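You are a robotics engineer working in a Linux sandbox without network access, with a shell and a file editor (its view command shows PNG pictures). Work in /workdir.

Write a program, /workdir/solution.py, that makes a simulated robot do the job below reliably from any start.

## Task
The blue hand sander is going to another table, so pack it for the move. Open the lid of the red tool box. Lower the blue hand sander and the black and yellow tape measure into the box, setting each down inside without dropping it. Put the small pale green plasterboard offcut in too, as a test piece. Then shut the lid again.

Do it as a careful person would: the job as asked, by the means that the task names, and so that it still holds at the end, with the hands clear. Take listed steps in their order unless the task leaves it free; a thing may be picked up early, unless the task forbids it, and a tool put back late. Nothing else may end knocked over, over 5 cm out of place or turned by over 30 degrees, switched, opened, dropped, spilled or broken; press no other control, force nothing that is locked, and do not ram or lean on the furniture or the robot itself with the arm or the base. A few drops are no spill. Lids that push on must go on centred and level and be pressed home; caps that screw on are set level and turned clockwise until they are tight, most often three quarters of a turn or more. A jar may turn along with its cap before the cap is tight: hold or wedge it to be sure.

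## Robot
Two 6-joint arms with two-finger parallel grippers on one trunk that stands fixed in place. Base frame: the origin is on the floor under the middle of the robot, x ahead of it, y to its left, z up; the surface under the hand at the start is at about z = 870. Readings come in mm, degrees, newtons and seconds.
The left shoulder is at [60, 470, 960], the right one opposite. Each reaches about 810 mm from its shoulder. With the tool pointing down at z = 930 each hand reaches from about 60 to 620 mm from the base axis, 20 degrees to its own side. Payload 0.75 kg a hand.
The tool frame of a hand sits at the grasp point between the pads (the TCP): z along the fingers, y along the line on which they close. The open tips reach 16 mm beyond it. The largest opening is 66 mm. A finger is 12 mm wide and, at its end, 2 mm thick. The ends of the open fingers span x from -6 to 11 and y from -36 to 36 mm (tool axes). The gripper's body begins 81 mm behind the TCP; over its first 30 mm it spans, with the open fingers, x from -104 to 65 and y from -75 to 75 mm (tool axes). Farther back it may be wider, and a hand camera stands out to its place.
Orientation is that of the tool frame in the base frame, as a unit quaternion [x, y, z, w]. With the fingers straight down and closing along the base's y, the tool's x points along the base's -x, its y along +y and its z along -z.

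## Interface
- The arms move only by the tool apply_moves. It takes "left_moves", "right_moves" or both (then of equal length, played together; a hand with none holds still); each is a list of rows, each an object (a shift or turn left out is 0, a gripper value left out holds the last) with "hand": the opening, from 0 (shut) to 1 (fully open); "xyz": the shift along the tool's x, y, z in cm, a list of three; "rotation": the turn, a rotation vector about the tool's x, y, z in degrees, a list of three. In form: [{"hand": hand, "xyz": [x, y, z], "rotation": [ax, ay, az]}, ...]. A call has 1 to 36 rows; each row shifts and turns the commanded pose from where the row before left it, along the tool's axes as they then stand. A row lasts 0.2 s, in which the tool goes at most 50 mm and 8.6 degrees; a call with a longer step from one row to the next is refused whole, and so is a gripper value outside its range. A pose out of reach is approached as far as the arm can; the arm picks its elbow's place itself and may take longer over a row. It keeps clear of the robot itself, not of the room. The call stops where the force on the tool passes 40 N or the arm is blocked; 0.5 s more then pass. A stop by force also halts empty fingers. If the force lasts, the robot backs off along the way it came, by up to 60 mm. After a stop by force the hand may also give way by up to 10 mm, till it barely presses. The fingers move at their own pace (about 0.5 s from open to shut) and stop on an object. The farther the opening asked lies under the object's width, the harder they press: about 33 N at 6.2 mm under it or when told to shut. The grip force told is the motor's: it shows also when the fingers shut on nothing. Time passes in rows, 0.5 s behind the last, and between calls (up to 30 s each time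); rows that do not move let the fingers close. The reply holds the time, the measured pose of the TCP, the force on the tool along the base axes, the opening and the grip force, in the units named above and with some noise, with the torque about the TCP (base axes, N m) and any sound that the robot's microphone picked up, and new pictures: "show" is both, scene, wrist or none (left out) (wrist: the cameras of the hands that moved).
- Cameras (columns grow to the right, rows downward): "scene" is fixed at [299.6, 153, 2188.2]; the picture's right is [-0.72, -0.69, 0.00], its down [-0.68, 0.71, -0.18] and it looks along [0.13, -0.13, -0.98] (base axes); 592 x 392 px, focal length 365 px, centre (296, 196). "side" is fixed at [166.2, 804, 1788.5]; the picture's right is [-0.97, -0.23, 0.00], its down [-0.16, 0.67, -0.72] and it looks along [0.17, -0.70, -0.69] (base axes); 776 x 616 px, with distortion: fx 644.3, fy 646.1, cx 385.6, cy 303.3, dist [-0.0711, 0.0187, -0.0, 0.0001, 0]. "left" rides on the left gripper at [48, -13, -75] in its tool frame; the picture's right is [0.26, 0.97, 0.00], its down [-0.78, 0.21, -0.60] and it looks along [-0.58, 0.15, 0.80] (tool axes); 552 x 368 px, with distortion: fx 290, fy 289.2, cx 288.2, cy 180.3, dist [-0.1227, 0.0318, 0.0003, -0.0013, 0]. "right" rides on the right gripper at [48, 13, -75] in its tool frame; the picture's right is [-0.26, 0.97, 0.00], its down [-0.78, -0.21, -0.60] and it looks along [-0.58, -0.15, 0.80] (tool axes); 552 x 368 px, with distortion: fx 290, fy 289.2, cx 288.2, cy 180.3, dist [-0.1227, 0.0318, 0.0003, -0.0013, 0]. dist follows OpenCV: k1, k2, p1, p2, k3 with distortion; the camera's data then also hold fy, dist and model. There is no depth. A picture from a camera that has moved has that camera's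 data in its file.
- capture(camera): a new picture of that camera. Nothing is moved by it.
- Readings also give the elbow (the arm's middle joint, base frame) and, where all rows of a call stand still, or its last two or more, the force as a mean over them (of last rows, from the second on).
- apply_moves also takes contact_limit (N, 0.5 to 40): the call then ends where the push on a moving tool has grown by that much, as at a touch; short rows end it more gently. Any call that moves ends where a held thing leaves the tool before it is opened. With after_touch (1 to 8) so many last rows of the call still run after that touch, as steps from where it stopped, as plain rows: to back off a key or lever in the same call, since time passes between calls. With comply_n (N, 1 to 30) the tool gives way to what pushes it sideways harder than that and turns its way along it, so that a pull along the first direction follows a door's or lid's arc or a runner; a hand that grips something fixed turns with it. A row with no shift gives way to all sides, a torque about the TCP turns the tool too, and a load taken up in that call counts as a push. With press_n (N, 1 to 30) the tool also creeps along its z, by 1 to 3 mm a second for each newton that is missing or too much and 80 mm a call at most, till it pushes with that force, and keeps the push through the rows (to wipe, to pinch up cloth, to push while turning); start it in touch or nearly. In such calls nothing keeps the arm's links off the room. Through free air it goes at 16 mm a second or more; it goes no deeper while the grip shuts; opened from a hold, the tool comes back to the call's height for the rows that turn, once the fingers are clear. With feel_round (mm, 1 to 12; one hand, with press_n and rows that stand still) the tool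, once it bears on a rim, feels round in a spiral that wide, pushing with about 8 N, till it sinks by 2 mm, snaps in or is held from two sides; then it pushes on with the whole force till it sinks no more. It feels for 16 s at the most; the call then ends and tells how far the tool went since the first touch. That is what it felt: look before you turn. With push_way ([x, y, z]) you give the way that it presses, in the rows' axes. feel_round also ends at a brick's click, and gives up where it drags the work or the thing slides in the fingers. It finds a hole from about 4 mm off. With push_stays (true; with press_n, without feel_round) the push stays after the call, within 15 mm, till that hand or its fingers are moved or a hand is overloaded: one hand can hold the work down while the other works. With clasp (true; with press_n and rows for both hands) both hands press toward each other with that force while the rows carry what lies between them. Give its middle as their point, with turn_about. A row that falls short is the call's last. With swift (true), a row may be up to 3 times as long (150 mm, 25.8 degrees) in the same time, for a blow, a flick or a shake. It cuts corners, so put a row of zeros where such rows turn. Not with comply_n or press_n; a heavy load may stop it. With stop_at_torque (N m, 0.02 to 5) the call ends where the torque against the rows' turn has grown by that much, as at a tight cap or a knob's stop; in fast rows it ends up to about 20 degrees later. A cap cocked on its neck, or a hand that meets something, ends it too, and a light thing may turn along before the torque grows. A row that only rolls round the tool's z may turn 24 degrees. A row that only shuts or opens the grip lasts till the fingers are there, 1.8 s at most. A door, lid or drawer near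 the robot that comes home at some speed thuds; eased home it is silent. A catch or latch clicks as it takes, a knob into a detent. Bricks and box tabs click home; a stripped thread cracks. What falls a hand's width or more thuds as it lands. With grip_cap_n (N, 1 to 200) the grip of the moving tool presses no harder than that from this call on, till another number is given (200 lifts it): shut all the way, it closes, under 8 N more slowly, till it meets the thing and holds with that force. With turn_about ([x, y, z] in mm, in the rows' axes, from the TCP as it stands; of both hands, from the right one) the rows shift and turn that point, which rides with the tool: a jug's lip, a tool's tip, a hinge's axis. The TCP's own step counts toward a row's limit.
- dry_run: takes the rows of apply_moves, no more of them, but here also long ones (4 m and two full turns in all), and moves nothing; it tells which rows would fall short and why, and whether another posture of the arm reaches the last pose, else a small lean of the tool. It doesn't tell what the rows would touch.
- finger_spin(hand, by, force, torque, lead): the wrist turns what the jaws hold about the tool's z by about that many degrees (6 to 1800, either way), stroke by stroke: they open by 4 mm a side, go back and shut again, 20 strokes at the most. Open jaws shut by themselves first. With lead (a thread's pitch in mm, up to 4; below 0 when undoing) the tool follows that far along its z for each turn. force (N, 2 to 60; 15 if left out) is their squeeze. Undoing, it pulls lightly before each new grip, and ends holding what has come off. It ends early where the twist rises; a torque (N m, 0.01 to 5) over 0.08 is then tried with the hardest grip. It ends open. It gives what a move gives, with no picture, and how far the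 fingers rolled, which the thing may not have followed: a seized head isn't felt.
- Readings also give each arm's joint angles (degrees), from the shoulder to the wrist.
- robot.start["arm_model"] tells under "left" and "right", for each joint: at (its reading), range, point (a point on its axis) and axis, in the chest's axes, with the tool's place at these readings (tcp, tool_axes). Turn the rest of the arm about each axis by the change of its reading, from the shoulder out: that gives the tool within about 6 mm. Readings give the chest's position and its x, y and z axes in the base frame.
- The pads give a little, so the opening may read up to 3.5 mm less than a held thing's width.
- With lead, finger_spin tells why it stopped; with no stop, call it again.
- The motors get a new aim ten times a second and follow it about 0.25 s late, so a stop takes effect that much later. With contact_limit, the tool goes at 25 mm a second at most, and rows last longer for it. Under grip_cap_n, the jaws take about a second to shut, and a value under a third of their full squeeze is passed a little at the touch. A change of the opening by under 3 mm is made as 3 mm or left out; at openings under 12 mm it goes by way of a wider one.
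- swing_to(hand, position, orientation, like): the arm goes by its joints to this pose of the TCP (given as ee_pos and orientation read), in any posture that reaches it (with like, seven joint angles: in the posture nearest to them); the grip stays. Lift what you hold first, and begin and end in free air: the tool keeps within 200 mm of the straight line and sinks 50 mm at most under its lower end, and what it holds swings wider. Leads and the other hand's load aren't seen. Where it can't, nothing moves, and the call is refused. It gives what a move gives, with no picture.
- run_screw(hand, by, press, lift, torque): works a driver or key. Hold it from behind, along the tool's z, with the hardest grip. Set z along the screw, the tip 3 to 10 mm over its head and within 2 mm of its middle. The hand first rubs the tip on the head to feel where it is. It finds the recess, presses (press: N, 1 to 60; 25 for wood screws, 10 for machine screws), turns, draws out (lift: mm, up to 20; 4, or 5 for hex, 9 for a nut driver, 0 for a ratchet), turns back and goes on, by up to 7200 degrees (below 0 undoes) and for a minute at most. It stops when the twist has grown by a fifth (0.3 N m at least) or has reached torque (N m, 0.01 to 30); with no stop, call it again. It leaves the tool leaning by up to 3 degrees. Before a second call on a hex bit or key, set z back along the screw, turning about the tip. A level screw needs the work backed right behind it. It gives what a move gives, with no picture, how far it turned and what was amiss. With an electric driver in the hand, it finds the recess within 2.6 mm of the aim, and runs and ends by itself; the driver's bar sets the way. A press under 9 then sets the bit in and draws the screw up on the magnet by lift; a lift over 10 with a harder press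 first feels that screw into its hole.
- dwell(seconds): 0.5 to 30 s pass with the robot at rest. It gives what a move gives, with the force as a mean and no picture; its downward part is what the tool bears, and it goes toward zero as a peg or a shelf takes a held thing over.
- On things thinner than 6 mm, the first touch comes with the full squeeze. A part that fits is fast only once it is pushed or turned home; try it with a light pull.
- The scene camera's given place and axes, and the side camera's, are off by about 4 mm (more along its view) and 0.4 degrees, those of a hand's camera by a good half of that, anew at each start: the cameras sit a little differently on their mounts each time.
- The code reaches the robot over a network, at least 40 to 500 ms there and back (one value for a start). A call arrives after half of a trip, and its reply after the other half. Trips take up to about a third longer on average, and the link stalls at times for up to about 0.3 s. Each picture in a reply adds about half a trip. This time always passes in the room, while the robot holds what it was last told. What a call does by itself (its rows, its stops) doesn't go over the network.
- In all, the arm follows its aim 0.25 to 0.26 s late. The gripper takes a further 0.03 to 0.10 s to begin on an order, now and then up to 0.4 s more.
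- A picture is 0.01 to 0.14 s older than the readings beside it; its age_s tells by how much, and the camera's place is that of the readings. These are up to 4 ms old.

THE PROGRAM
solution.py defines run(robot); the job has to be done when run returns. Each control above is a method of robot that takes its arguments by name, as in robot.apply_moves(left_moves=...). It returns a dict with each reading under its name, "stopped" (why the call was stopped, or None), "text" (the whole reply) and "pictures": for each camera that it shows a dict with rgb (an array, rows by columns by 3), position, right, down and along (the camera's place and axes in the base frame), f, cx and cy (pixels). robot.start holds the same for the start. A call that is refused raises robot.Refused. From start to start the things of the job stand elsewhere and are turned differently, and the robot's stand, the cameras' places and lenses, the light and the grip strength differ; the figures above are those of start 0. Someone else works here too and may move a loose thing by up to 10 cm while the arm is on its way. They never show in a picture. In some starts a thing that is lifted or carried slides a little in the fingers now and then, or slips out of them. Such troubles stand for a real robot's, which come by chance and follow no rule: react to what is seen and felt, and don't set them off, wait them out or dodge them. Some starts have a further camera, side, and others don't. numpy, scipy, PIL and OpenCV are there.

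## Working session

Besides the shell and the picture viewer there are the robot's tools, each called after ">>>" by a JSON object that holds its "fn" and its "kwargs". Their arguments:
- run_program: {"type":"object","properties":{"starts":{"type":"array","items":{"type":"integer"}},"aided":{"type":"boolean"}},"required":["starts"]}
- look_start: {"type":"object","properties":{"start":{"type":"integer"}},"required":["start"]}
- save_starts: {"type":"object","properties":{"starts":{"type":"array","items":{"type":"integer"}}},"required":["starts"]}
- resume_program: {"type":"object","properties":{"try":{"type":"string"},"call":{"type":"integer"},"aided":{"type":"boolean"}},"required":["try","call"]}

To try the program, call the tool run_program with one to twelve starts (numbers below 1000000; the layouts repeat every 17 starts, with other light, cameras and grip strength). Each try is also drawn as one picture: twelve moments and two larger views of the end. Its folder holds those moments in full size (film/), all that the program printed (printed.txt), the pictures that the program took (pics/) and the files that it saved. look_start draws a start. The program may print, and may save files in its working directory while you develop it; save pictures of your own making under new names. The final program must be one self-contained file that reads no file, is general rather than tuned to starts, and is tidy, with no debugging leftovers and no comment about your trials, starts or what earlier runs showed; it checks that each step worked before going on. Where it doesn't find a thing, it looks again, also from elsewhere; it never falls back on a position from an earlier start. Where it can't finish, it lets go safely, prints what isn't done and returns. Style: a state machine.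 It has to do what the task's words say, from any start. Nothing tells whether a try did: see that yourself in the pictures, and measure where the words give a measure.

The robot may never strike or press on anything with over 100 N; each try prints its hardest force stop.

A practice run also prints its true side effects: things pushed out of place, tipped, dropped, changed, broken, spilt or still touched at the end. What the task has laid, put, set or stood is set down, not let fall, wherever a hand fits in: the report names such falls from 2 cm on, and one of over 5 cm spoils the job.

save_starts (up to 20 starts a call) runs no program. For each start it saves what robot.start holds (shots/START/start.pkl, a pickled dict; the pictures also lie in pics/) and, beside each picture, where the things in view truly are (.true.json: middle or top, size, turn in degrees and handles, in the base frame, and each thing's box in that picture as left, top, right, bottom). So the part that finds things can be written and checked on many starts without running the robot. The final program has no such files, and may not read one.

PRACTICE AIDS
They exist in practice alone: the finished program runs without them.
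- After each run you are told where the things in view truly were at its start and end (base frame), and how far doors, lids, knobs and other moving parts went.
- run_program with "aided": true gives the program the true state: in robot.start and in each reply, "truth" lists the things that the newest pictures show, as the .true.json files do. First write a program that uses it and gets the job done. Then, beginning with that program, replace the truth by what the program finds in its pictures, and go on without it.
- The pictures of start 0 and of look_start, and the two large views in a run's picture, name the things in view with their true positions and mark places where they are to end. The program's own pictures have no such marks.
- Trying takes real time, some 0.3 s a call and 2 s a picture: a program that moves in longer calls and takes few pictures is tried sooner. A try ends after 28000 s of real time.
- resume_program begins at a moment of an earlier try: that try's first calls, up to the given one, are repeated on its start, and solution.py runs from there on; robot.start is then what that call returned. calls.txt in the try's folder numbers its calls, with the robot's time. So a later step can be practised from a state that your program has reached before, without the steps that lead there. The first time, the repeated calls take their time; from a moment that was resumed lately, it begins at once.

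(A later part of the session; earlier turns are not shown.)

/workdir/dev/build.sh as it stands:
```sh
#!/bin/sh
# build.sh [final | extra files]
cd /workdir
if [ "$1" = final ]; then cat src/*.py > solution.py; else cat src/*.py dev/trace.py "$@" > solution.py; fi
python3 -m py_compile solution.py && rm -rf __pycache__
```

```bash
cd /workdir; cat src/10_geometry.py src/20_kinematics.py src/50_room.py src/60_arm.py
```

```text
"""Pack the hand sander, the tape measure and the plasterboard offcut into the red tool box.

The right hand raises the lid by its carrying handle, the left hand takes it by a side wall and
swings it open; shutting runs the other way round. Things are found by fitting their outlines in
the fixed cameras, and again in the hand's camera just before each grasp. Lengths are in mm,
angles in degrees, and poses are 4 x 4 matrices (or stacks of them) in the base frame.
"""
import itertools
import math

import cv2
import numpy as np
from scipy.spatial.transform import Rotation

# ---------------------------------------------------------------------------- geometry

X, Y, Z = np.eye(3)
inverse = np.linalg.inv


def length(vector):
    return np.linalg.norm(vector, axis=-1)


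def unit(vector):
    return np.asarray(vector, float) / length(vector)[..., None]


def shift(vector):
    pose = np.tile(np.eye(4), np.shape(vector)[:-1] + (1, 1))
    pose[..., :3, 3] = vector
    return pose


def spin(axis, angle=1.0):
    """A turn by the rotation vector axis * angle."""
    vector = np.asarray(axis, float) * np.asarray(angle, float)[..., None]
    pose = shift(np.zeros_like(vector))
    turns = Rotation.from_rotvec(vector.reshape(-1, 3), degrees=True).as_matrix()
    pose[..., :3, :3] = turns.reshape(vector.shape + (3,))
    return pose


def position(pose):
    return pose[..., :3, 3]


def rotation(pose):
    return Rotation.from_matrix(pose[..., :3, :3]).as_rotvec(degrees=True)


def heading(vector):
    return np.degrees(np.arctan2(vector[..., 1], vector[..., 0]))


def aimed(point, z, y):
    """The tool at a point, with its fingers along z, closing as nearly along y as they can."""
    z = unit(z)
    y = unit(y - z * (y @ z))
    pose = shift(point)
    pose[:3, :3] = np.column_stack([np.cross(y, z), y, z])
    return pose


def turned(pose, turn):
    """A pose turned about its own origin, in the axes of the base."""
    return shift(position(pose)) @ turn @ shift(-position(pose)) @ pose


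def placed(points, pose):
    return points @ np.swapaxes(pose[..., :3, :3], -1, -2) + pose[..., None, :3, 3]


def between(a, b, step=20.0, turn=5.0):
    """Poses on the straight way from a (left out) to b."""
    way, twist = position(b) - position(a), rotation(inverse(a) @ b)
    count = max(1, math.ceil(max(length(way) / step, length(twist) / turn)))
    shares = np.arange(1, count + 1) / count
    return shift(way * shares[:, None]) @ a @ spin(twist, shares)


def grid(*values):
    return np.array(list(itertools.product(*values)), float)


def ring(radius, start=0, end=360, count=25):
    angles = np.radians(np.linspace(start, end, count))
    return radius * np.column_stack([np.cos(angles), np.sin(angles)])


def prism(outline, axis, *levels):
    """Points of a flat outline, repeated at the given levels along one axis."""
    return np.vstack([np.insert(outline, axis, level, axis=1) for level in levels])


def rounded_rectangle(centre, half, radius):
    corners = ((1, 1), (-1, 1), (-1, -1), (1, -1))
    return np.vstack([centre + (np.array(half) - radius) * corner + ring(radius, 90 * k, 90 * k + 90, 5)
                      for k, corner in enumerate(corners)])


# ---------------------------------------------------------------------------- the arm's build

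SHOULDERS = {"left": np.array([60.0, 470, 960]), "right": np.array([60.0, -470, 960])}
UPPER_ARM, FOREARM, HAND = 305.9, 300.0, 200.0
EASY_REACH, FULL_REACH = 584.0, 598.0
LOWEST_JOINTS = np.array([-165, -85, 0, -165, 14, -160])
HIGHEST_JOINTS = np.array([165, 75, 155, 165, 120, 160])
OPEN_GAP = 66.0


def wrist_of(tool):
    return position(tool) - HAND * tool[..., :3, 2]


def joints_of(shoulder, tool):
    """Azimuth, lean of the upper arm, bend of the elbow and the three wrist angles."""
    wrist = wrist_of(tool) - shoulder
    bend = np.arccos(np.clip((length(wrist) ** 2 - UPPER_ARM ** 2 - FOREARM ** 2) / (2 * UPPER_ARM * FOREARM), -1, 1))
    lean = (np.arctan2(length(wrist[..., :2]), wrist[..., 2])
            - np.arctan2(FOREARM * np.sin(bend), UPPER_ARM + FOREARM * np.cos(bend)))
    azimuth, lean, bend = heading(wrist), np.degrees(lean), np.degrees(bend)
    rest = spin(Y, -lean - bend) @ spin(Z, -azimuth) @ tool
    return np.stack([azimuth, lean, bend, heading(rest[..., :3, 2]),
                     np.degrees(np.arccos(np.clip(rest[..., 2, 2], -1, 1))),
                     heading(rest[..., 2, :3] * (-1, 1, 1))], axis=-1)


def elbow_of(shoulder, joints):
    return shift(shoulder) @ spin(Z, joints[..., 0]) @ spin(Y, joints[..., 1]) @ shift(UPPER_ARM * Z)


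def tool_of(shoulder, joints):
    wrist = elbow_of(shoulder, joints) @ spin(Y, joints[..., 2]) @ shift(FOREARM * Z)
    return wrist @ spin(Z, joints[..., 3]) @ spin(Y, joints[..., 4]) @ spin(Z, joints[..., 5]) @ shift(HAND * Z)


def slack(shoulder, tool):
    """How far inside its range of easy postures the arm is; below 0 the pose is out of reach."""
    joints = joints_of(shoulder, tool)
    room = np.minimum(joints - LOWEST_JOINTS, HIGHEST_JOINTS - joints).min(axis=-1)
    return np.minimum(room, EASY_REACH + 1 - length(wrist_of(tool) - shoulder))


def leaned(shoulder, tool, reach=EASY_REACH):
    """The pose, with the tool leaned about its grasp point as far as it takes to reach it."""
    back, to_shoulder = -tool[..., :3, 2], shoulder - position(tool)
    far = length(to_shoulder)
    allowed = np.arccos(np.clip((far ** 2 + HAND ** 2 - reach ** 2) / (2 * HAND * far), -1, 1))
    angle = np.arccos(np.clip(np.sum(back * to_shoulder, axis=-1) / far, -1, 1))
    return turned(tool, spin(unit(np.cross(back, to_shoulder) + 1e-9), np.degrees(np.maximum(angle - allowed, 0))))


def finger(gap, sign, depths):
    """Corners of a finger in the tool frame, at these depths behind its tip."""
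    corners = np.vstack([grid((-2 - 0.1 * d, 8.4 + 0.22 * d), (0, 2 + 0.38 * d), (16 - d,)) for d in depths])
    return (corners + gap / 2 * Y) * (1, sign, 1)


# ---------------------------------------------------------------------------- planning

LOOK = shift([18, 0, -70])
SAFE_MARGIN, FAIR_MARGIN, TIGHT_MARGIN, GRAZING_MARGIN = 20.0, 13.0, 5.0, -3.0
ENTRY_HEIGHT, LIFT_HEIGHT, RELEASE_PLAY, DRAG_GAP = 160, 70, 18, 33
FINGER_BALLS = np.array([(2, 1, 11, 5), (2, 3, -2, 7), (-5, 7, -22, 9), (11, 7, -22, 9),
                         (-13, 11, -45, 11), (20, 11, -45, 11), (-13, 11, -68, 11), (20, 11, -68, 11)], float)
BODY_BALLS = np.vstack([grid((-12, 12), range(-62, 63, 31), (-94,), (13,)), grid((51,), (-13, 13), (-80,), (16,)),
                        [(40, 0, -102, 14), (-80, 0, -122, 29), (-48, 0, -135, 26)],
                        grid((0,), (0,), (-125, -165, -205), (38,))])


class Room:
    """What an arm has to keep clear of, as blocks given by a pose and two opposite corners."""

    def __init__(self, box, blocks):
        lid = box.lid()
        walls = [(box.pose @ spin(Z, yaw + turn) @ shift(inside * X) @ spin(Y, lean), (0, -half, 0), (9, half, Box.RIM))
                 for yaw, inside, lean, half in ((0, 92, 3.7, 200), (90, 189, 2.3, 108)) for turn in (0, 180)]
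        blocks = blocks + walls + [(lid, (-214, -199, 0), (0, 199, 57)), (lid, (-120, -80, 57), (-94, 80, 87)),
                                   (lid, (-222, -148, -25), (-208, 148, 20))]
        self.box = box
        self.blocks = [(inverse(pose), np.add(low, high) / 2, np.subtract(high, low) / 2) for pose, low, high in blocks]

    def distance(self, points):
        nearest = np.full(points.shape[:-1], np.inf)
        for into_block, middle, half in self.blocks:
            outside = np.abs(placed(points, into_block) - middle) - half
            nearest = np.minimum(nearest, length(np.maximum(outside, 0)) + np.minimum(outside.max(axis=-1), 0))
        return nearest

    def clearance(self, shoulder, tools, gap, load=None, floor=None):
        """For each tool pose, the least distance of hand, forearm and load (points in the tool
        frame) from the blocks. The body is to clear the table, or everything the given floor."""
        fingers = np.vstack([(FINGER_BALLS + (0, gap / 2, 0, 0)) * (1, sign, 1, 1) for sign in (1, -1)])
        balls = np.vstack([BODY_BALLS, fingers])
        wrist = wrist_of(tools)[..., None, :]
        elbow = position(elbow_of(shoulder, joints_of(shoulder, tools)))[..., None, :]
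        forearm = wrist + (elbow - wrist) * np.linspace(0.2, 1, 5)[:, None]
        points = [forearm, placed(balls[:, :3], tools)] + ([] if load is None else [placed(load, tools)])
        points = np.concatenate(points, axis=-2)
        radii = np.zeros(points.shape[-2])
        radii[:5 + len(balls)] = np.r_[[36] * 5, balls[:, 3]]
        height = points[..., 2] - radii
        height = height[..., :5 + len(BODY_BALLS)] - TABLE if floor is None else height - floor
        return np.minimum((self.distance(points) - radii).min(axis=-1), height.min(axis=-1))

    def margin(self, shoulder, tools, gap, load=None):
        """The clearance, or something far below zero where a pose is out of reach."""
        return self.clearance(shoulder, tools, gap, load) - 1000 * (slack(shoulder, tools) < 0)


def raised(shoulder, tool, heights):
    """The tool at each of the heights above its pose, leaned where the reach calls for it."""
    return np.stack([leaned(shoulder, shift(height * Z) @ tool) for height in heights])


def way_in(shoulder, tool):
    return raised(shoulder, tool, range(ENTRY_HEIGHT, 0, -20))


def way_out(shoulder, tool):
    return raised(shoulder, tool @ shift(-35 * Z), range(0, ENTRY_HEIGHT - 30, 20))


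def comfort(margin, least):
    """Rates a margin: each millimetre counts most while there are few, and none once it is ample."""
    return np.where(margin < least, -np.inf, -np.maximum(SAFE_MARGIN + 8 - margin, 0) ** 2 / 12)


def ease(shoulder, tools):
    """Rates postures: upright, well within reach, and with the wrist near its middle."""
    ratings = np.full(len(tools), -np.inf)
    near = length(wrist_of(tools) - shoulder) <= EASY_REACH
    if near.any():
        tilt = np.degrees(np.arccos(np.clip(-tools[near, 2, 2], -1, 1)))
        room, roll = slack(shoulder, tools[near]), joints_of(shoulder, tools[near])[:, 5]
        ratings[near] = np.where(room < 0, -np.inf, 0.3 * np.minimum(room, 20) - tilt ** 2 / 250 - np.abs(roll) / 60)
    return ratings


def rate_grasps(shoulder, room, thing, least):
    tools = thing.pose @ thing.grasps
    way = np.stack([tools, tools @ shift(-35 * Z), tools @ LOOK, *raised(shoulder, tools, (35, 70, 130))])
    margin = room.margin(shoulder, way, thing.opening).min(axis=0)
    return comfort(margin, least) + ease(shoulder, tools) - 2.5 * np.abs(thing.tipping(thing.grasps))


def spots_in_box(room, thing):
    """Poses on the box's floor with their ratings, which fall with the distance from its berth."""
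    x, y, yaw = grid(range(-45, 46, 10), range(-145, 146, 10), range(0, 360, 15)).T
    spots = room.box.pose @ shift(np.column_stack([x, y, x * 0 + Box.FLOOR])) @ spin(Z, yaw)
    free = room.distance(placed(thing.corners(), spots)).min(axis=-1)
    astray = 0 if thing.berth is None else np.hypot(x - thing.berth[0], y - thing.berth[1])
    return spots, comfort(free + 8, TIGHT_MARGIN) - 0.8 * astray


def spots_on_table(room, thing, side, view):
    """Poses beside the box with their ratings. Best are those with space all round, that the view
    shows to be bare."""
    places = grid(range(380, 501, 30), side * np.arange(220, 581, 30), (TABLE,))
    around = np.linspace(-1, 1, 13) * (thing.high[0] + 25)
    patches = places[:, None] + grid(around, around, (0,))
    doubts = [view.unevenness(patch) if view.share_shown(patch) == 1 else 0.15 for patch in patches]
    spots = (shift(places)[:, None] @ spin(Z, np.arange(0, 360, 30))).reshape(-1, 4, 4)
    free = room.distance(placed(thing.corners(), spots)).min(axis=-1)
    gone = length(position(spots) - position(thing.pose))
    return spots, np.where((free > 40) & (gone > 40), 0.2 * np.minimum(free, 130) - 60 * np.repeat(doubts, 12), -np.inf)


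def best_placing(shoulder, room, thing, grasps, grasp_ratings, spots, spot_ratings, least):
    """The best pair of a grasp and a spot to put the thing down on with the least margin, or None."""
    ratings = spot_ratings[:, None] + grasp_ratings
    spot, grasp = np.nonzero(np.isfinite(ratings))
    tools = spots[spot] @ grasps[grasp]
    ratings = ratings[spot, grasp] + ease(shoulder, tools)
    best, best_rating = None, -np.inf
    for batch in np.array_split(np.argsort(-ratings), 1 + len(ratings) // 200):
        if not len(batch) or ratings[batch[0]] <= best_rating:
            break
        margin = room.margin(shoulder, tools[batch], thing.width + RELEASE_PLAY)
        hopeful = ratings[batch] + comfort(margin, least) > best_rating
        batch, margin = batch[hopeful], margin[hopeful]
        if len(batch):
            load = placed(thing.corners(), inverse(grasps[grasp[batch]]))
            entering = room.margin(shoulder, way_in(shoulder, tools[batch]), thing.width, load)
            leaving = room.margin(shoulder, way_out(shoulder, tools[batch]), thing.width + RELEASE_PLAY)
            rating = ratings[batch] + comfort(np.vstack([margin, entering, leaving]).min(axis=0), least)
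            if rating.max() > best_rating:
                choice, best_rating = batch[np.argmax(rating)], rating.max()
                best = grasps[grasp[choice]], spots[spot[choice]]
    return best


def best_drag(shoulder, room, thing, least):
    """Where to hook the fingertips over the far edge of a flat thing (in its frame) and how to
    pull, or None."""
    middle = position(thing.pose)
    way, tilt, far = grid(heading(shoulder - middle) + np.arange(-70, 71, 10), range(0, 53, 4), range(50, 131, 20)).T
    along = shift(middle) @ spin(Z, way)
    ahead, aside = np.moveaxis((inverse(thing.pose) @ along)[:, :2, :2], 2, 0)
    to_sides = [(thing.high[:2] + np.sign(ahead) * aside * DRAG_GAP / k) / (np.abs(ahead) + 1e-9) for k in (2, -2)]
    behind = np.min(to_sides, axis=2).max(axis=0) + 8
    tools = along @ shift(3 * Z - behind[:, None] * X) @ spin(Y, 180 + tilt) @ spin(Z, 180) @ shift(-13 * Z)
    pulls = along[:, :3, 0] * far[:, None]
    slides = [shift(pulls * share) for share in np.linspace(0, 1, 5)]
    path = [slide @ tools for slide in slides] + [*raised(shoulder, tools, (40,)), look_pose(middle, tools)]
    margin = np.minimum(room.margin(shoulder, np.stack(path), DRAG_GAP).min(axis=0),
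                        room.distance(placed(thing.corners(), np.stack(slides[2:]) @ thing.pose)).min(axis=(0, 2)))
    still_far = np.maximum(length((middle + pulls - shoulder)[:, :2]) - 540, 0)
    ratings = comfort(margin, least) + ease(shoulder, tools) - 0.3 * still_far - 0.02 * np.abs(far - 80)
    best = np.argmax(ratings)
    return (inverse(thing.pose) @ tools[best], pulls[best]) if np.isfinite(ratings[best]) else None


def look_pose(point, tool):
    """The tool, turned as it is, where its camera has a good view of a point."""
    return shift(point - position(tool)) @ tool @ shift(-15 * Z) @ LOOK


def overview(shoulder, point, distance):
    """The steepest pose within easy reach from which the hand's camera faces a point."""
    seen_at = np.array([48, 0, -75]) + distance * unit([-0.47, 0, 0.88])
    tools = (shift(point) @ spin(Z, heading(point - shoulder)) @ spin(Y, 180 - np.arange(0, 60, 2))) @ shift(-seen_at)
    return tools[np.argmax(np.minimum(slack(shoulder, tools), 12))]


def free_way(shoulder, room, start, goal, gap, load):
    """Tool poses along the shortest way by the joints, over a few raised points, that keeps clear."""
    def detours(tool):
        here = position(tool)
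        moves = grid((0, 70, 140, 210), (0, 80), np.maximum(TABLE + np.array([130, 210, 290, 370]) - here[2], 0))
        moves = moves @ np.array([unit((shoulder - here) * (1, 1, 0)), unit(shoulder * Y), Z])
        points = leaned(shoulder, shift(np.unique(moves, axis=0)) @ tool)
        return [[]] + [[point] for point in points[slack(shoulder, points) >= 0]]

    def effort(joints):
        return np.abs(np.diff(joints, axis=0) * (1.5, 1.5, 1, 0.7, 0.7, 0.6)).max(axis=1)

    def cost(way):
        height = 0 if load is None else position(way)[:, 2].max()
        return effort(joints_of(shoulder, way)).sum() + 3 * len(way) + 0.4 * height

    ways = [np.array([start, *first, *second, goal]) for first in detours(start) for second in detours(goal)]
    best, least_lack = None, 8.0
    for way in sorted(ways, key=cost):
        joints = joints_of(shoulder, way)
        steps = [np.linspace(a, b, int(far / 4) + 2)[1:] for a, b, far in zip(joints, joints[1:], effort(joints))]
        tools = tool_of(shoulder, np.vstack([joints[:1], *steps]))
        clearance = room.clearance(shoulder, tools, gap, load, TABLE + 45)
        gone = np.r_[0, np.cumsum(length(np.diff(position(tools), axis=0)))]
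        wanted = np.minimum(clearance[0] + 0.15 * gone, clearance[-1] + 0.15 * (gone[-1] - gone))
        lack = np.max(np.minimum(wanted - 3, SAFE_MARGIN + 10) - clearance)
        if lack < least_lack:
            best, least_lack = tools[1:], lack
        if lack <= 0:
            break
    return best


# ---------------------------------------------------------------------------- driving an arm


class Setback(Exception):
    """A step did not go as planned."""


def usual_trailing(lean):
    """By how much each joint trails its command while its angle falls, and while it grows."""
    return np.array([[-0.2, -1.1 - 0.024 * lean, -0.4, -0.3, -0.4, -0.3],
                     [0.1, 0.5 - 0.007 * lean, 0.4, 0.4, 0.3, 0.2]])


class Arm:
    """One arm. Its readings are off by errors of the wrist joints and of the shoulder's place,
    which it learns from a look at the box. Its commands lead each joint by what friction and sag
    take away; that depends on whether the joint's angle is growing."""

    def __init__(self, robot, side):
        self.robot, self.side = robot, side
        self.sign = 1 if side == "left" else -1
        self.shoulder, self.joint_errors = SHOULDERS[side], np.zeros(6)
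        self.calibrated = False
        self.read(robot.start)
        self.forget_goal()
        self.home = self.goal
        self.home_posture = {name: robot.start[f"{side}_{key}"] for name, key in
                             (("position", "ee_pos"), ("orientation", "orientation"), ("like", "joint angles"))}

    def read(self, reply):
        self.reading = shift(reply[f"{self.side}_ee_pos"])
        self.reading[:3, :3] = Rotation.from_quat(reply[f"{self.side}_orientation"]).as_matrix()
        self.gap = reply[f"{self.side}_finger_gap"]
        self.upward_force = reply[f"{self.side}_wrist_force"][2]
        self.wrist_flipped = reply[f"{self.side}_joint angles"][5] < 0
        self.report = reply.get("text", "")

    def forget_goal(self):
        self.command, self.goal = self.reading, self.pose()
        self.growing, self.more_trailing = np.full(6, 0.5), np.zeros((2, 6))

    def pose(self):
        return tool_of(self.shoulder, joints_of(SHOULDERS[self.side], self.reading) + self.joint_errors)

    def above(self, pose):
        return position(self.pose())[2] - position(pose)[2]

    def links(self):
        """The corners of the hand and the arm, as a few convex bodies."""
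        tool = self.pose()
        joints = self.shoulder, position(elbow_of(self.shoulder, joints_of(self.shoulder, tool))), wrist_of(tool)
        cube = grid((-45, 45), (-45, 45), (-45, 45))
        hand = grid((-104, 65), (-40, 40), (-200, -75)), grid((-25, 25), (-75, 75), (-105, 0))
        return [np.vstack([cube + a, cube + b]) for a, b in zip(joints, joints[1:])] + [placed(part, tool) for part in hand]

    def calibrate(self, true_pose):
        """Takes the hand's true pose at the present reading."""
        self.shoulder = SHOULDERS[self.side] + wrist_of(true_pose) - wrist_of(self.reading)
        self.joint_errors = joints_of(self.shoulder, true_pose) - joints_of(SHOULDERS[self.side], self.reading)
        self.goal, self.calibrated = true_pose, True

    def send(self, rows, **options):
        reply = self.robot.apply_moves(**{f"{self.side}_moves": rows}, **options)
        self.read(reply)
        if reply["stopped"] or "out of reach" in self.report:
            self.forget_goal()
            raise Setback(f"the {self.side} arm stopped short ({reply['stopped'] or 'out of reach'})")

    def swing_home(self):
        self.read(self.robot.swing_to(hand=self.side, **self.home_posture))
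        self.forget_goal()

    def joints_for(self, goal):
        return joints_of(self.shoulder, leaned(self.shoulder, goal, FULL_REACH))

    def joint_misses(self):
        return self.joints_for(self.goal) - joints_of(self.shoulder, self.pose())

    def push(self, *goals, step=20.0):
        """Goes straight from goal to goal, by at most step millimetres a row."""
        way = [self.goal]
        for goal in goals:
            way.extend(between(way[-1], goal, step, step / 4.5))
        postures = self.joints_for(np.array(way)) - self.joint_errors
        rows = []
        for last, joints in zip(postures, postures[1:]):
            self.growing = np.clip(self.growing + 2 * (joints - last), 0, 1)
            falling, growing = usual_trailing(joints[1]) + self.more_trailing
            aim = tool_of(SHOULDERS[self.side], joints + falling + self.growing * (growing - falling))
            for part in between(self.command, aim, 45, 8):
                change = inverse(self.command) @ part
                rows.append({"xyz": (position(change) / 10).tolist(), "rotation": rotation(change).tolist()})
                self.command = part
        self.goal = way[-1]
        for first in range(0, len(rows), 36):
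            self.send(rows[first:first + 36])

    def move(self, *goals, step=20.0):
        """Like push, but with nothing in the way, so that the next move can make up for the miss."""
        self.push(*goals, step=step)
        shares = np.array([1 - self.growing, self.growing])
        self.more_trailing = np.clip(self.more_trailing + 0.9 * shares * self.joint_misses(), -3, 3)

    def settle(self, within=2.5):
        """Brings the hand to its goal."""
        for _ in range(4):
            miss = inverse(self.goal) @ self.pose()
            if length(position(miss)) < within and length(rotation(miss)) < 2:
                return
            misses = self.joint_misses()
            self.growing = np.where(np.abs(misses) > 0.25, misses > 0, self.growing)
            self.move(self.goal)

    def relax(self):
        """Stops pressing on what the hand touches."""
        self.goal = self.pose()
        self.push(self.goal)

    def blocked(self):
        """Whether something has held the hand up on its way down."""
        return self.above(self.goal) > 6 and self.upward_force > 12

    def land(self, goal, spare=14.0):
        """Comes down to a goal, and on in small steps till the hand or its load rests on something.
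        Tells how far above the goal that was."""
        self.push(shift(spare * Z) @ goal, step=8)
        heights = [np.inf] * 3
        for _ in range(20):
            heights.append(self.above(goal))
            lag = position(self.reading)[2] - position(self.command)[2]
            felt = heights[-3] - heights[-1] < 3 and self.upward_force > 11
            stalled = heights[-4] - heights[-1] < 2.5 and lag > 5
            if felt or stalled or lag > 18:
                self.relax()
                return heights[-1]
            self.push(shift(-3 * Z) @ self.goal)
        raise Setback(f"the {self.side} hand found nothing to rest on")

    def wait(self):
        self.send([{}, {}])

    def grip(self, gap, force=200):
        self.send([{"hand": float(np.clip(gap / OPEN_GAP, 0, 1))}, {}], grip_cap_n=force)

    def view(self, doubt=HAND_CAMERA_DOUBT):
        picture = self.robot.capture(camera=self.side)["pictures"][self.side]
        view = View(picture, self.pose() @ inverse(self.reading), doubt)
        for sign in (1, -1):
            view.hide(placed(finger(self.gap, sign, range(0, 80, 15)), self.pose()), 12)
        return view
```

```bash
cd /workdir; cat src/30_vision.py src/40_things.py; cat dev/trace.py
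```

```text
# ---------------------------------------------------------------------------- vision

# Each colour measure is higher on the thing than around it, by about the given contrast.
COLOURS = {
    "red": (lambda r, g, b: (r - g - 0.7 * np.maximum(g - b, 0)) / (r + 15), 0.14),
    "dark red": (lambda r, g, b: -np.log(r + 15), 0.10),
    "brick": (lambda r, g, b: (r - g) / (r + 15), 0.07),
    "blue": (lambda r, g, b: (b - r) / (np.maximum(b, r) + 15), 0.25),
    "green": (lambda r, g, b: np.maximum(g - r - np.maximum(b - g, 0), -0.02 * g) / (g + 15), 0.06),
    "not brown": (lambda r, g, b: np.minimum(g - r, 0) / (r + 15), 0.08),
    "yellow": (lambda r, g, b: (g - b - np.maximum(r - 1.35 * g, 0)) / (r + 40), 0.20),
    "black": (lambda r, g, b: -np.log(b + 15), 0.30),
}


class View:
    """One picture with its camera, whose given pose is moved by the correction. doubt tells how
    far off the view may put a thing: along x, y and z, and turned about them."""

    def __init__(self, picture, correction, doubt):
        self.rgb = cv2.GaussianBlur(np.asarray(picture["rgb"], np.float32), (0, 0), 0.7)
        self.position = position(correction @ shift(picture["position"]))
        self.axes = correction[:3, :3] @ np.column_stack([picture["right"], picture["down"], picture["along"]])
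        self.doubt = doubt
        self.focal = np.array([picture["f"], picture.get("fy", picture["f"])], float)
        self.centre = np.array([picture["cx"], picture["cy"]], float)
        self.lens = np.array(picture.get("dist", np.zeros(5)), float)
        self.hidden = np.zeros(self.rgb.shape[:2], np.uint8)
        self.colours = {}

    def colour(self, name):
        if name not in self.colours:
            self.colours[name] = COLOURS[name][0](*cv2.split(self.rgb))
        return self.colours[name]

    def local(self, points):
        return (points - self.position) @ self.axes

    def pixels(self, local):
        x, y = (local[:, :2] / np.maximum(local[:, 2:], 1.0)).T
        k1, k2, p1, p2, k3 = self.lens
        rr = x * x + y * y
        scale = 1 + rr * (k1 + rr * (k2 + rr * k3))
        bent = np.column_stack([x * scale + 2 * p1 * x * y + p2 * (rr + 2 * x * x),
                                y * scale + p1 * (rr + 2 * y * y) + 2 * p2 * x * y])
        return self.centre + self.focal * bent

    def reach(self, point, distance):
        """How many pixels a distance spans at a point."""
        return min(60, math.ceil(distance * self.focal[0] / length(point - self.position)))

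    def on_level(self, pixels, z):
        """Where the rays through these pixels meet the level z."""
        camera = np.array([[self.focal[0], 0, self.centre[0]], [0, self.focal[1], self.centre[1]], [0, 0, 1]])
        flat = cv2.undistortPoints(np.array(pixels, float).reshape(-1, 1, 2), camera, self.lens)[:, 0]
        rays = np.column_stack([flat, np.ones(len(flat))]) @ self.axes.T
        return self.position + rays * ((z - self.position[2]) / np.minimum(rays[:, 2:], -1e-3))

    def shows(self, pixels):
        size = np.array(self.hidden.shape[::-1])
        column, row = np.clip(np.round(pixels), 0, size - 1).astype(int).T
        return np.all((pixels > 1) & (pixels < size - 2), axis=1) & (self.hidden[row, column] == 0)

    def share_shown(self, points):
        return self.shows(self.pixels(self.local(points))).mean()

    def unevenness(self, points):
        """How much the brightness varies over these points, which it hardly does on a bare table."""
        pixels = self.pixels(self.local(points)).astype(np.float32)
        return cv2.remap(self.colour("black"), pixels[None], None, cv2.INTER_LINEAR).std()

    def outline(self, points, spacing):
        """Samples on the outline of a convex body, as rows of weights on its points, in two
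        slightly offset sets whose difference runs clockwise round the body."""
        local = self.local(points)
        ahead = np.flatnonzero(local[:, 2] > 10 + 0.25 * np.hypot(local[:, 0], local[:, 1]))
        if len(ahead) < 3:
            return np.zeros((2, 0, len(points)))
        flat = local[ahead, :2] / local[ahead, 2:] * self.focal
        hull = cv2.convexHull(flat.astype(np.float32), returnPoints=False)[:, 0]
        after = np.roll(hull, -1)
        lengths = length(flat[after] - flat[hull]) + 1e-6
        marks = np.arange(spacing / 2, lengths.sum(), spacing)
        edge = np.searchsorted(np.cumsum(lengths), marks)
        share = 1 - (np.cumsum(lengths)[edge] - marks) / lengths[edge]
        first, second = ahead[hull[edge]], ahead[after[edge]]
        share = share * local[first, 2] / (share * local[first, 2] + (1 - share) * local[second, 2])
        weights = np.zeros((2, len(marks), len(points)))
        for layer, t in zip(weights, (share, share + 1e-3)):
            layer[np.arange(len(marks)), first] += 1 - t
            layer[np.arange(len(marks)), second] += t
        return weights

    def hide(self, points, margin):
        samples = self.outline(points, 8)[0]
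        if len(samples) > 2:
            polygon = np.round(self.pixels(self.local(samples @ points))).astype(np.int32)
            cv2.fillPoly(self.hidden, [polygon], 1)
            cv2.polylines(self.hidden, [polygon], True, 1, 2 * margin)

    def edges(self, points, colour, reach, spacing):
        """Seeks, within reach pixels of a body's outline, where the colour drops off outward."""
        here, beside = self.outline(points, spacing)
        pixels = self.pixels(self.local(here @ points))
        along = self.pixels(self.local(beside @ points)) - pixels
        normals = np.column_stack([along[:, 1], -along[:, 0]]) / (np.hypot(*along.T)[:, None] + 1e-12)
        seen = self.shows(pixels)
        here, pixels, normals = here[seen], pixels[seen], normals[seen]
        if not len(here):
            return here, pixels, normals, np.zeros(0)
        width = max(2, reach // 4)
        steps = np.arange(-reach - width, reach + width + 1)
        track = pixels[:, None] + normals[:, None] * steps[:, None]
        profile = cv2.remap(self.colour(colour), track.astype(np.float32), None, cv2.INTER_LINEAR)
        blind = ~self.shows(track.reshape(-1, 2)).reshape(profile.shape)
        kernel = np.r_[np.ones(width), 0, -np.ones(width)][None] / width
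        drop = cv2.filter2D(profile, -1, kernel)[:, width:-width] / COLOURS[colour][1]
        drop[cv2.dilate(blind.astype(np.uint8), np.ones((1, 2 * width + 1)))[:, width:-width] > 0] = 0
        steps = steps[width:-width]
        best = np.argmax(drop * np.exp(-0.7 * (steps / reach) ** 2), axis=1)
        rows = np.arange(len(best))
        for _ in range(2):
            best = np.clip(best, 1, len(steps) - 2)
            best += np.argmax([drop[rows, best + k] for k in (-1, 0, 1)], axis=0) - 1
        best = np.clip(best, 1, len(steps) - 2)
        before, peak, after = (drop[rows, best + k] for k in (-1, 0, 1))
        offset = steps[best] + np.clip((after - before) / (2 * np.maximum(2 * peak - before - after, 1e-6)), -1, 1)
        return here, pixels + normals * offset[:, None], normals, np.clip(peak, 0, 1) ** 2

    def blobs(self, colour, threshold, z):
        """Patches of a colour, each as points on the level z, with its area there."""
        mask = (self.colour(colour) > threshold) & (self.hidden == 0)
        count, labels, stats, _ = cv2.connectedComponentsWithStats(mask.astype(np.uint8))
        for k in range(1, count):
            if stats[k, cv2.CC_STAT_AREA] >= 4:
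                points = self.on_level(np.argwhere(labels == k)[:, ::-1], z)
                ray = np.median(points, axis=0) - self.position
                yield points, len(points) * length(ray) ** 3 / abs(ray[2]) / self.focal.prod()


class Fit:
    """Adjusts the parameters of a model till its outlines lie on the edges in a view.

    model(x) gives a list of (points of a convex body, colour); guess and doubt are the mean and
    the spread of what is known beforehand. quality is the share of the outline that was matched.
    """

    def __init__(self, view, model, guess, doubt, reach, spacing=3.0):
        self.x = guess = np.array(guess, float)
        doubt = np.array(doubt, float)
        self.quality = self.matched = 0.0
        tolerance = max(1.5, spacing / 3)
        reaches = [math.ceil(tolerance + 1)] * 2
        while reaches[0] < reach:
            reaches.insert(0, math.ceil(reaches[0] * 1.5))
        for reach in [reaches[0]] + reaches:
            found = [view.edges(points, colour, reach, spacing) for points, colour in model(self.x)]
            targets, normals, strength = (np.concatenate([f[k] for f in found]) for k in (1, 2, 3))
            if len(targets) < 8:
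                self.quality = self.matched = 0.0
                return

            def misses(x):
                points = np.vstack([f[0] @ body for f, (body, _) in zip(found, model(x))])
                return np.sum((view.pixels(view.local(points)) - targets) * normals, axis=1)

            miss = misses(self.x)
            slopes = np.column_stack([(misses(self.x + 0.01 * e) - miss) / 0.01 for e in np.eye(len(guess))])
            step = np.zeros(len(guess))
            for scale in np.array([1.0, 0.5, 0.3, 0.25]) * reach:
                weights = strength / (1 + ((miss + slopes @ step) / scale) ** 2) ** 2 / (0.4 * reach + 0.6) ** 2
                self.certainty = slopes.T @ (slopes * weights[:, None]) + np.diag(doubt ** -2)
                step = np.linalg.solve(self.certainty, (guess - self.x) / doubt ** 2 - slopes.T @ (weights * miss))
            self.x = self.x + step
            self.matched = float(np.sum(strength / (1 + ((miss + slopes @ step) / tolerance) ** 4)))
            self.quality = self.matched / len(targets)
            self.marks = targets, strength, miss + slopes @ step


# ---------------------------------------------------------------------------- the things

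TABLE = 870.0
FIXED_CAMERA_DOUBT = (20, 20, 1, 0.2, 0.2, 15)
HAND_CAMERA_DOUBT = (15, 15, 6, 2.5, 2.5, 10)
LOAD_DOUBT = (12, 12, 8, 5, 5, 4)


def nudged(pose, x):
    return shift(x[:3]) @ turned(pose, spin(x[3:6]))


def on_table(point, yaw):
    return shift([point[0], point[1], TABLE]) @ spin(Z, yaw)


def in_work_area(point):
    return 200 < point[0] < 900 and abs(point[1]) < 750


def long_heading(points):
    spread = np.cov(points[:, :2].T)
    return math.degrees(math.atan2(2 * spread[0, 1], spread[0, 0] - spread[1, 1])) / 2


class Thing:
    """A thing to pack. Its frame has the origin under its middle, x along it and z up.

    parts are its coloured convex bodies; it is sought as a patch of one colour, given as
    (colour, threshold, middle of the patch, least area, largest area), and may lie at any of the
    yaws to that patch. The fingers close along y, where it is width thick, in one of the grasps;
    unless it is round there, they square it up. Its berth is its place in the box, if it has one.
    """

    def __init__(self, name, blocks, parts, patch, yaws, width, grasps, berth=None, is_round=False):
        self.name, self.blocks, self.parts, self.patch, self.yaws = name, blocks, parts, patch, yaws
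        self.width, self.grasps, self.berth, self.is_round = width, grasps, berth, is_round
        self.low, self.high = np.min(blocks, axis=(0, 1)), np.max(blocks, axis=(0, 1))
        self.flat, self.opening = self.high[2] < 20, min(width + 22, OPEN_GAP)
        self.pose, self.found, self.packed, self.shifts = None, False, False, 0

    def corners(self):
        """Points all round its foot and along its top."""
        along = np.linspace(self.low[0], self.high[0], 2 + int(self.high[0] / 15))
        return np.vstack([grid(along, (self.low[1], 0, self.high[1]), (0,)), grid(along, (0,), (self.high[2],))])

    def tipping(self, grasp):
        """By how much the closing fingers tip it about its x."""
        return 0 if self.is_round else np.degrees(np.arctan(grasp[..., 2, 1] / grasp[..., 1, 1]))

    def fit(self, view, seed, distance):
        """The fit that starts from a pose which may be off by the distance."""
        fit = Fit(view, lambda x: [(placed(points, nudged(seed, x)), colour) for points, colour in self.parts],
                  np.zeros(6), view.doubt, view.reach(position(seed), distance), view.reach(position(seed), 3) + 1)
        fit.pose = nudged(seed, fit.x)
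        return fit

    def seeds(self, view):
        """Rough poses for each patch of the thing's colour."""
        colour, threshold, middle, least, most = self.patch
        return [on_table(points.mean(axis=0), long_heading(points) + yaw) @ shift([-middle[0], 0, 0])
                for points, area in view.blobs(colour, threshold, TABLE + middle[2])
                if least < area < most and in_work_area(points.mean(axis=0)) for yaw in self.yaws]


def grasps_at(point, beyond, rolls):
    """Tool poses from above, pitched and rolled about a point that lies this far beyond the TCP."""
    roll, pitch, flip = grid(rolls, range(-48, 49, 6), (0, 180)).T
    return shift(point) @ spin(X, roll) @ spin(Y, 180 + pitch) @ spin(Z, flip) @ shift(-beyond * Z)


def things_to_pack():
    handle = prism(ring(15) + (0, 68), 0, -85, 28.6)
    plate = grid((-86, 85), (-40, 40), (0, 10))
    case = np.vstack([prism(np.vstack([ring(34, 0, 180, 11) + (0, 32), grid((-35, 35), (0, 20))]), 1, -14.5, 14.5),
                      prism(ring(26, count=13) + (0, 32), 1, -17, 17)])
    slab = grid((-35, 35), (-25, 25), (0, 12))
    return [
        Thing("hand sander", [((-86, -40, 0), (86, 40, 11)), ((-86, -15, 0), (58, 15, 83))],
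              [(handle, "blue"), (plate, "brick")], ("blue", 0.2, (-28, 0, 70), 1000, 9000), (0, 180),
              30, grasps_at((-10, 0, 68), -3, range(-30, 31, 10)), berth=(-35, 85), is_round=True),
        Thing("tape measure", [((-36, -17, 0), (36, 17, 45)), ((-26, -17, 0), (26, 17, 67))],
              [(case, "black")], ("yellow", 0.28, (0, 0, 45), 30, 4000), (0, 45, 90, 135),
              33, grasps_at((0, 0, 41), 6, range(-20, 21, 10)), berth=(40, -25)),
        Thing("plasterboard offcut", [((-35, -25, 0), (35, 25, 12))],
              [(slab[1::2], "green"), (slab, "not brown")], ("green", 0.04, (0, 0, 14), 1000, 6000), (0, 60, 120),
              50, grasps_at((0, 0, 3), 13, (0,)))]


class Box:
    """The tool box. Its frame has the origin under its middle, x towards the hinge and z up.
    The lid's frame lies in the hinge and has the same axes while the lid is shut."""

    HINGE = shift([107, 0, 124])
    RIM, FLOOR, OPEN = 123, 5, 105
    BODY = np.vstack([prism(rounded_rectangle((0, 0), (96.5, 193.5), 16), 2, 0),
                      prism(rounded_rectangle((0, 0), (105, 198), 16), 2, RIM)])
    LID = np.vstack([prism(rounded_rectangle((-107, 0), (104.5 - inset, 198.5 - inset), max(16 - inset, 1)), 2, z)
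                     for inset, z in ((0, 0), (0, 39.5), (5, 51.5), (17, 56.5))])
    PATCHES = [grid((-171, -43), (99 * sign, 179 * sign), (56.5,)) for sign in (1, -1)]

    def __init__(self, pose, angle):
        self.pose, self.angle = pose, angle

    def lid(self, angle=None):
        return self.pose @ self.HINGE @ spin(Y, self.angle if angle is None else angle)

    def covers(self, point):
        return bool(np.all(np.abs(position(inverse(self.pose) @ shift(point))[:2]) < (100, 195)))

    def fit(self, view, distance, angle_doubt):
        """The fit that starts from this box, which may be off by the distance."""
        top_shows = position(inverse(self.lid()) @ shift(view.position))[2] > 90

        def moved(x):
            return Box(nudged(self.pose, x), self.angle + x[6])

        def model(x):
            box = moved(x)
            lid = box.lid()
            return ([(placed(self.LID, lid), "red")]
                    + [(placed(patch, lid), "dark red") for patch in self.PATCHES if top_shows]
                    + ([(placed(self.BODY, box.pose), "black")] if self.angle > 60 else []))

        middle = position(self.pose @ shift(150 * Z))
        fit = Fit(view, model, np.zeros(7), view.doubt + (angle_doubt,), view.reach(middle, distance), 5)
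        fit.box = moved(fit.x)
        return fit

    @classmethod
    def fits(cls, view, angles):
        """The fits that start from each large red patch, with the lid at each of the angles."""
        for angle in angles:
            middle = position(cls(np.eye(4), angle).lid() @ shift([-107, 0, 35]))
            for points, area in view.blobs("red", 0.36, TABLE + middle[2]):
                if area > 12000 and in_work_area(points.mean(axis=0)):
                    corners = cv2.boxPoints(cv2.minAreaRect(points[:, :2].astype(np.float32)))
                    side = max(np.diff(corners[:3], axis=0), key=length)
                    seed = on_table(corners.mean(axis=0), heading(side) % 180 - 90) @ shift([-middle[0], 0, 0])
                    yield cls(seed, angle).fit(view, 35, 4)




# ==== DEV ONLY ====
import pickle, traceback, functools
np.set_printoptions(suppress=True,linewidth=200,precision=1)
_LOG=[]; _STATE={'n':0}; _F=open('trace.txt','w'); _print=print
def print(*a,**k):
    _print(*a,file=_F,flush=True)
    if a and not str(a[0]).startswith((' ','==')): _print(f"[#{_STATE['n']}]",*[str(x).replace('the force on the tool passed its limit at','').split('(the readings')[0].split('; the commanded')[0] for x in a])
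class _Robot:
    def __init__(s,r): s._r=r; s.start=r.start; s.Refused=r.Refused
    def __getattr__(s,n):
        f=getattr(s._r,n)
        def g(**k):
            r=f(**k); _STATE['n']+=1; _STATE['t']=r.get('clock',_STATE.get('t',0)); _STATE['last']=r
            _LOG.append((n,k,r)); return r
        return g
def _wrap(cls,name,after):
    f=getattr(cls,name)
    @functools.wraps(f)
    def g(s,*a,**k):
        try: r=f(s,*a,**k)
        except BaseException as e:
            after(s,e,*a,**k); raise
        after(s,r,*a,**k); return r
    setattr(cls,name,g)
def _sent(a,r,rows,**k):
    rep=_STATE['last']; import sys
    fr=sys._getframe(2); names=[]
    while fr and len(names)<3:
        if fr.f_code.co_name not in('g','move','push','send'): names.append(fr.f_code.co_name)
        fr=fr.f_back
    heard=[l for l in a.report.split('\n') if l.startswith('heard')]
    print(f"   #{_STATE['n']} t{_STATE['t']:.0f} {a.side[0]} {'<'.join(n for n in names[:2] if n!='run')} n{len(rows)} p{position(a.pose()).round()} e{position(a.pose())-position(a.goal)} r{length(rotation(a.goal@inverse(a.pose()))):.1f} lag{position(a.reading)[2]-position(a.command)[2]:.1f} g{a.gap} F{np.round(rep[a.side+'_wrist_force']).astype(int)}",*heard)
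_wrap(Arm,'send',_sent)
_wrap(Arm,'calibrate',lambda a,r,T: print('  calibrated',a.side,a.shoulder-SHOULDERS[a.side],a.joint_errors,_STATE.get('q')))
def _p(T): return f"{position(T).round()} {heading(T[:3,0]):.1f}"
_wrap(Job,'find_box',lambda j,r,*v: print(f"  #{_STATE['n']} box",r,j.box and _p(j.box.pose),j.box and round(j.box.angle,1),_STATE.get('q')))
_wrap(Job,'find_thing',lambda j,r,t,v: print('  ',t.name,r,t.pose is not None and _p(t.pose),t.packed))
_wrap(Job,'sight',lambda j,r,a,t: print(f"  #{_STATE['n']} sight",r,_p(t.pose),_STATE.get('q')))
_wrap(Job,'box_as_seen',lambda j,r,a: print(f"  #{_STATE['n']} seen",r if isinstance(r,BaseException) else (_p(r.pose),round(r.angle,1)),_STATE.get('q')))
_wrap(Job,'load_has_slid',lambda j,r: print(f"  #{_STATE['n']} load" if r is False else 'slid',r,_STATE.get('q')))
_VIEWS={}
def _fitted(f,r,view,model,*a):
    import sys
    key=getattr(sys._getframe(2).f_locals.get('self'),'name','box')
    d=_VIEWS.setdefault(id(view),(_STATE['n'],view,{}))[2]
    if key not in d or f.matched>d[key].matched: d[key]=f
    _STATE['q']=f'q{d[key].quality:.2f} m{d[key].matched:.0f} x{d[key].x}'
_wrap(Fit,'__init__',_fitted)
def _dump():
    for n,view,d in _VIEWS.values():
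        im=view.rgb.astype(np.uint8); im[view.hidden>0]//=2
        for f in d.values():
            if f.quality>0:
                for (u,v),s,m in zip(*f.marks): cv2.circle(im,(int(round(u)),int(round(v))),0 if view.doubt==FIXED_CAMERA_DOUBT else 1,(0,255,0) if s>.5 and abs(m)<1.3 else (255,0,255),-1)
        cv2.imwrite(f'fit{n:03d}.png',im[:,:,::-1])
def _mv(j,r,t,ib,least):
    if r is not True: print('  no move for',t.name,ib,least); return
    T=t.pose@j.grasp
    print('  move',t.name,ib,least,'tilt',round(float(np.degrees(np.arccos(np.clip(-T[2,2],-1,1))))),'joints',joints_of(j.arm.shoulder,T).round(),'pull' if j.pull is not None else 'spot',j.pull if j.pull is not None else _p((inverse(j.box.pose) if ib else np.eye(4))@j.spot))
_wrap(Job,'choose_move',_mv)
def _announce(name):
    f=getattr(Job,name)
    @functools.wraps(f)
    def g(s):
        print(f"== {name} #{_STATE['n']}"); _LOG.append(('state',name,None))
        if name in _HOOKS: _HOOKS[name](s)
        return f(s)
    setattr(Job,name,g)
_HOOKS={}
for _n in 'survey calibrate decide raise_lid prop_lid swing_open take_open_lid lower_lid ease_shut approach pick carry set_down drag recover finish give_up'.split(): _announce(_n)
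def run(robot):
    try: Job(_Robot(robot)).run()
    except SystemExit: print('EXIT')
    except Exception: print(traceback.format_exc())
    finally: _print(' '.join(k for m,k,_ in _LOG if m=='state' and k not in('decide','survey','approach','carry','prop_lid','swing_open','lower_lid','ease_shut','calibrate')),f"t={_STATE.get('t')}"); _dump(); pickle.dump((robot.start,_LOG),open('log.pkl','wb'))
```

```bash
cd /workdir; sed -i 's/= 20.0, 13.0, 5.0, -3.0/= 20.0, 13.0, 5.0, -8.0/' src/50_room.py; dev/build.sh; cat dev/p8.py; cd dev; timeout 500 python3 p8.py | tail -30
```

```text
from mc import *
import p7
sh=SHOULDERS['right']; t=things_to_pack()[2]
for box,p,y in ((on_table((437,-93),10.8),(708,-241),-5.7),(on_table((408,-3),8.8),(729,-362),-47.5)):
    t.pose=on_table(p,y); room=Room(Box(box,0),[])
    s=sh+((-2.9,-3.6,-1.1) if y>-10 else (5.3,1.5,-6.5))
    print([best_drag(s,room,t,l) is not None and best_drag(s,room,t,l)[1] for l in (5,-3,-10,-20)],p7.drag(room,t,'ray'))
[False, False, array([-38.49, -31.91,   0.  ]), array([-38.49, -31.91,   0.  ])] 4.0679687713434305
[array([-129.98,    2.01,    0.  ]), array([-129.98,    2.01,    0.  ]), array([-129.98,    2.01,    0.  ]), array([-129.98,    2.01,    0.  ])] 18.471024538085658
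```

```bash
cd /workdir; sed -i 's/= 20.0, 13.0, 5.0, -8.0/= 20.0, 13.0, 5.0, -10.0/' src/50_room.py; dev/build.sh; tail -5 solution.py | cut -c1-150
```

```text
def run(robot):
    try: Job(_Robot(robot)).run()
    except SystemExit: print('EXIT')
    except Exception: print(traceback.format_exc())
    finally: _print(' '.join(k for m,k,_ in _LOG if m=='state' and k not in('decide','survey','approach','carry','prop_lid','swing_open','lower_lid','
```

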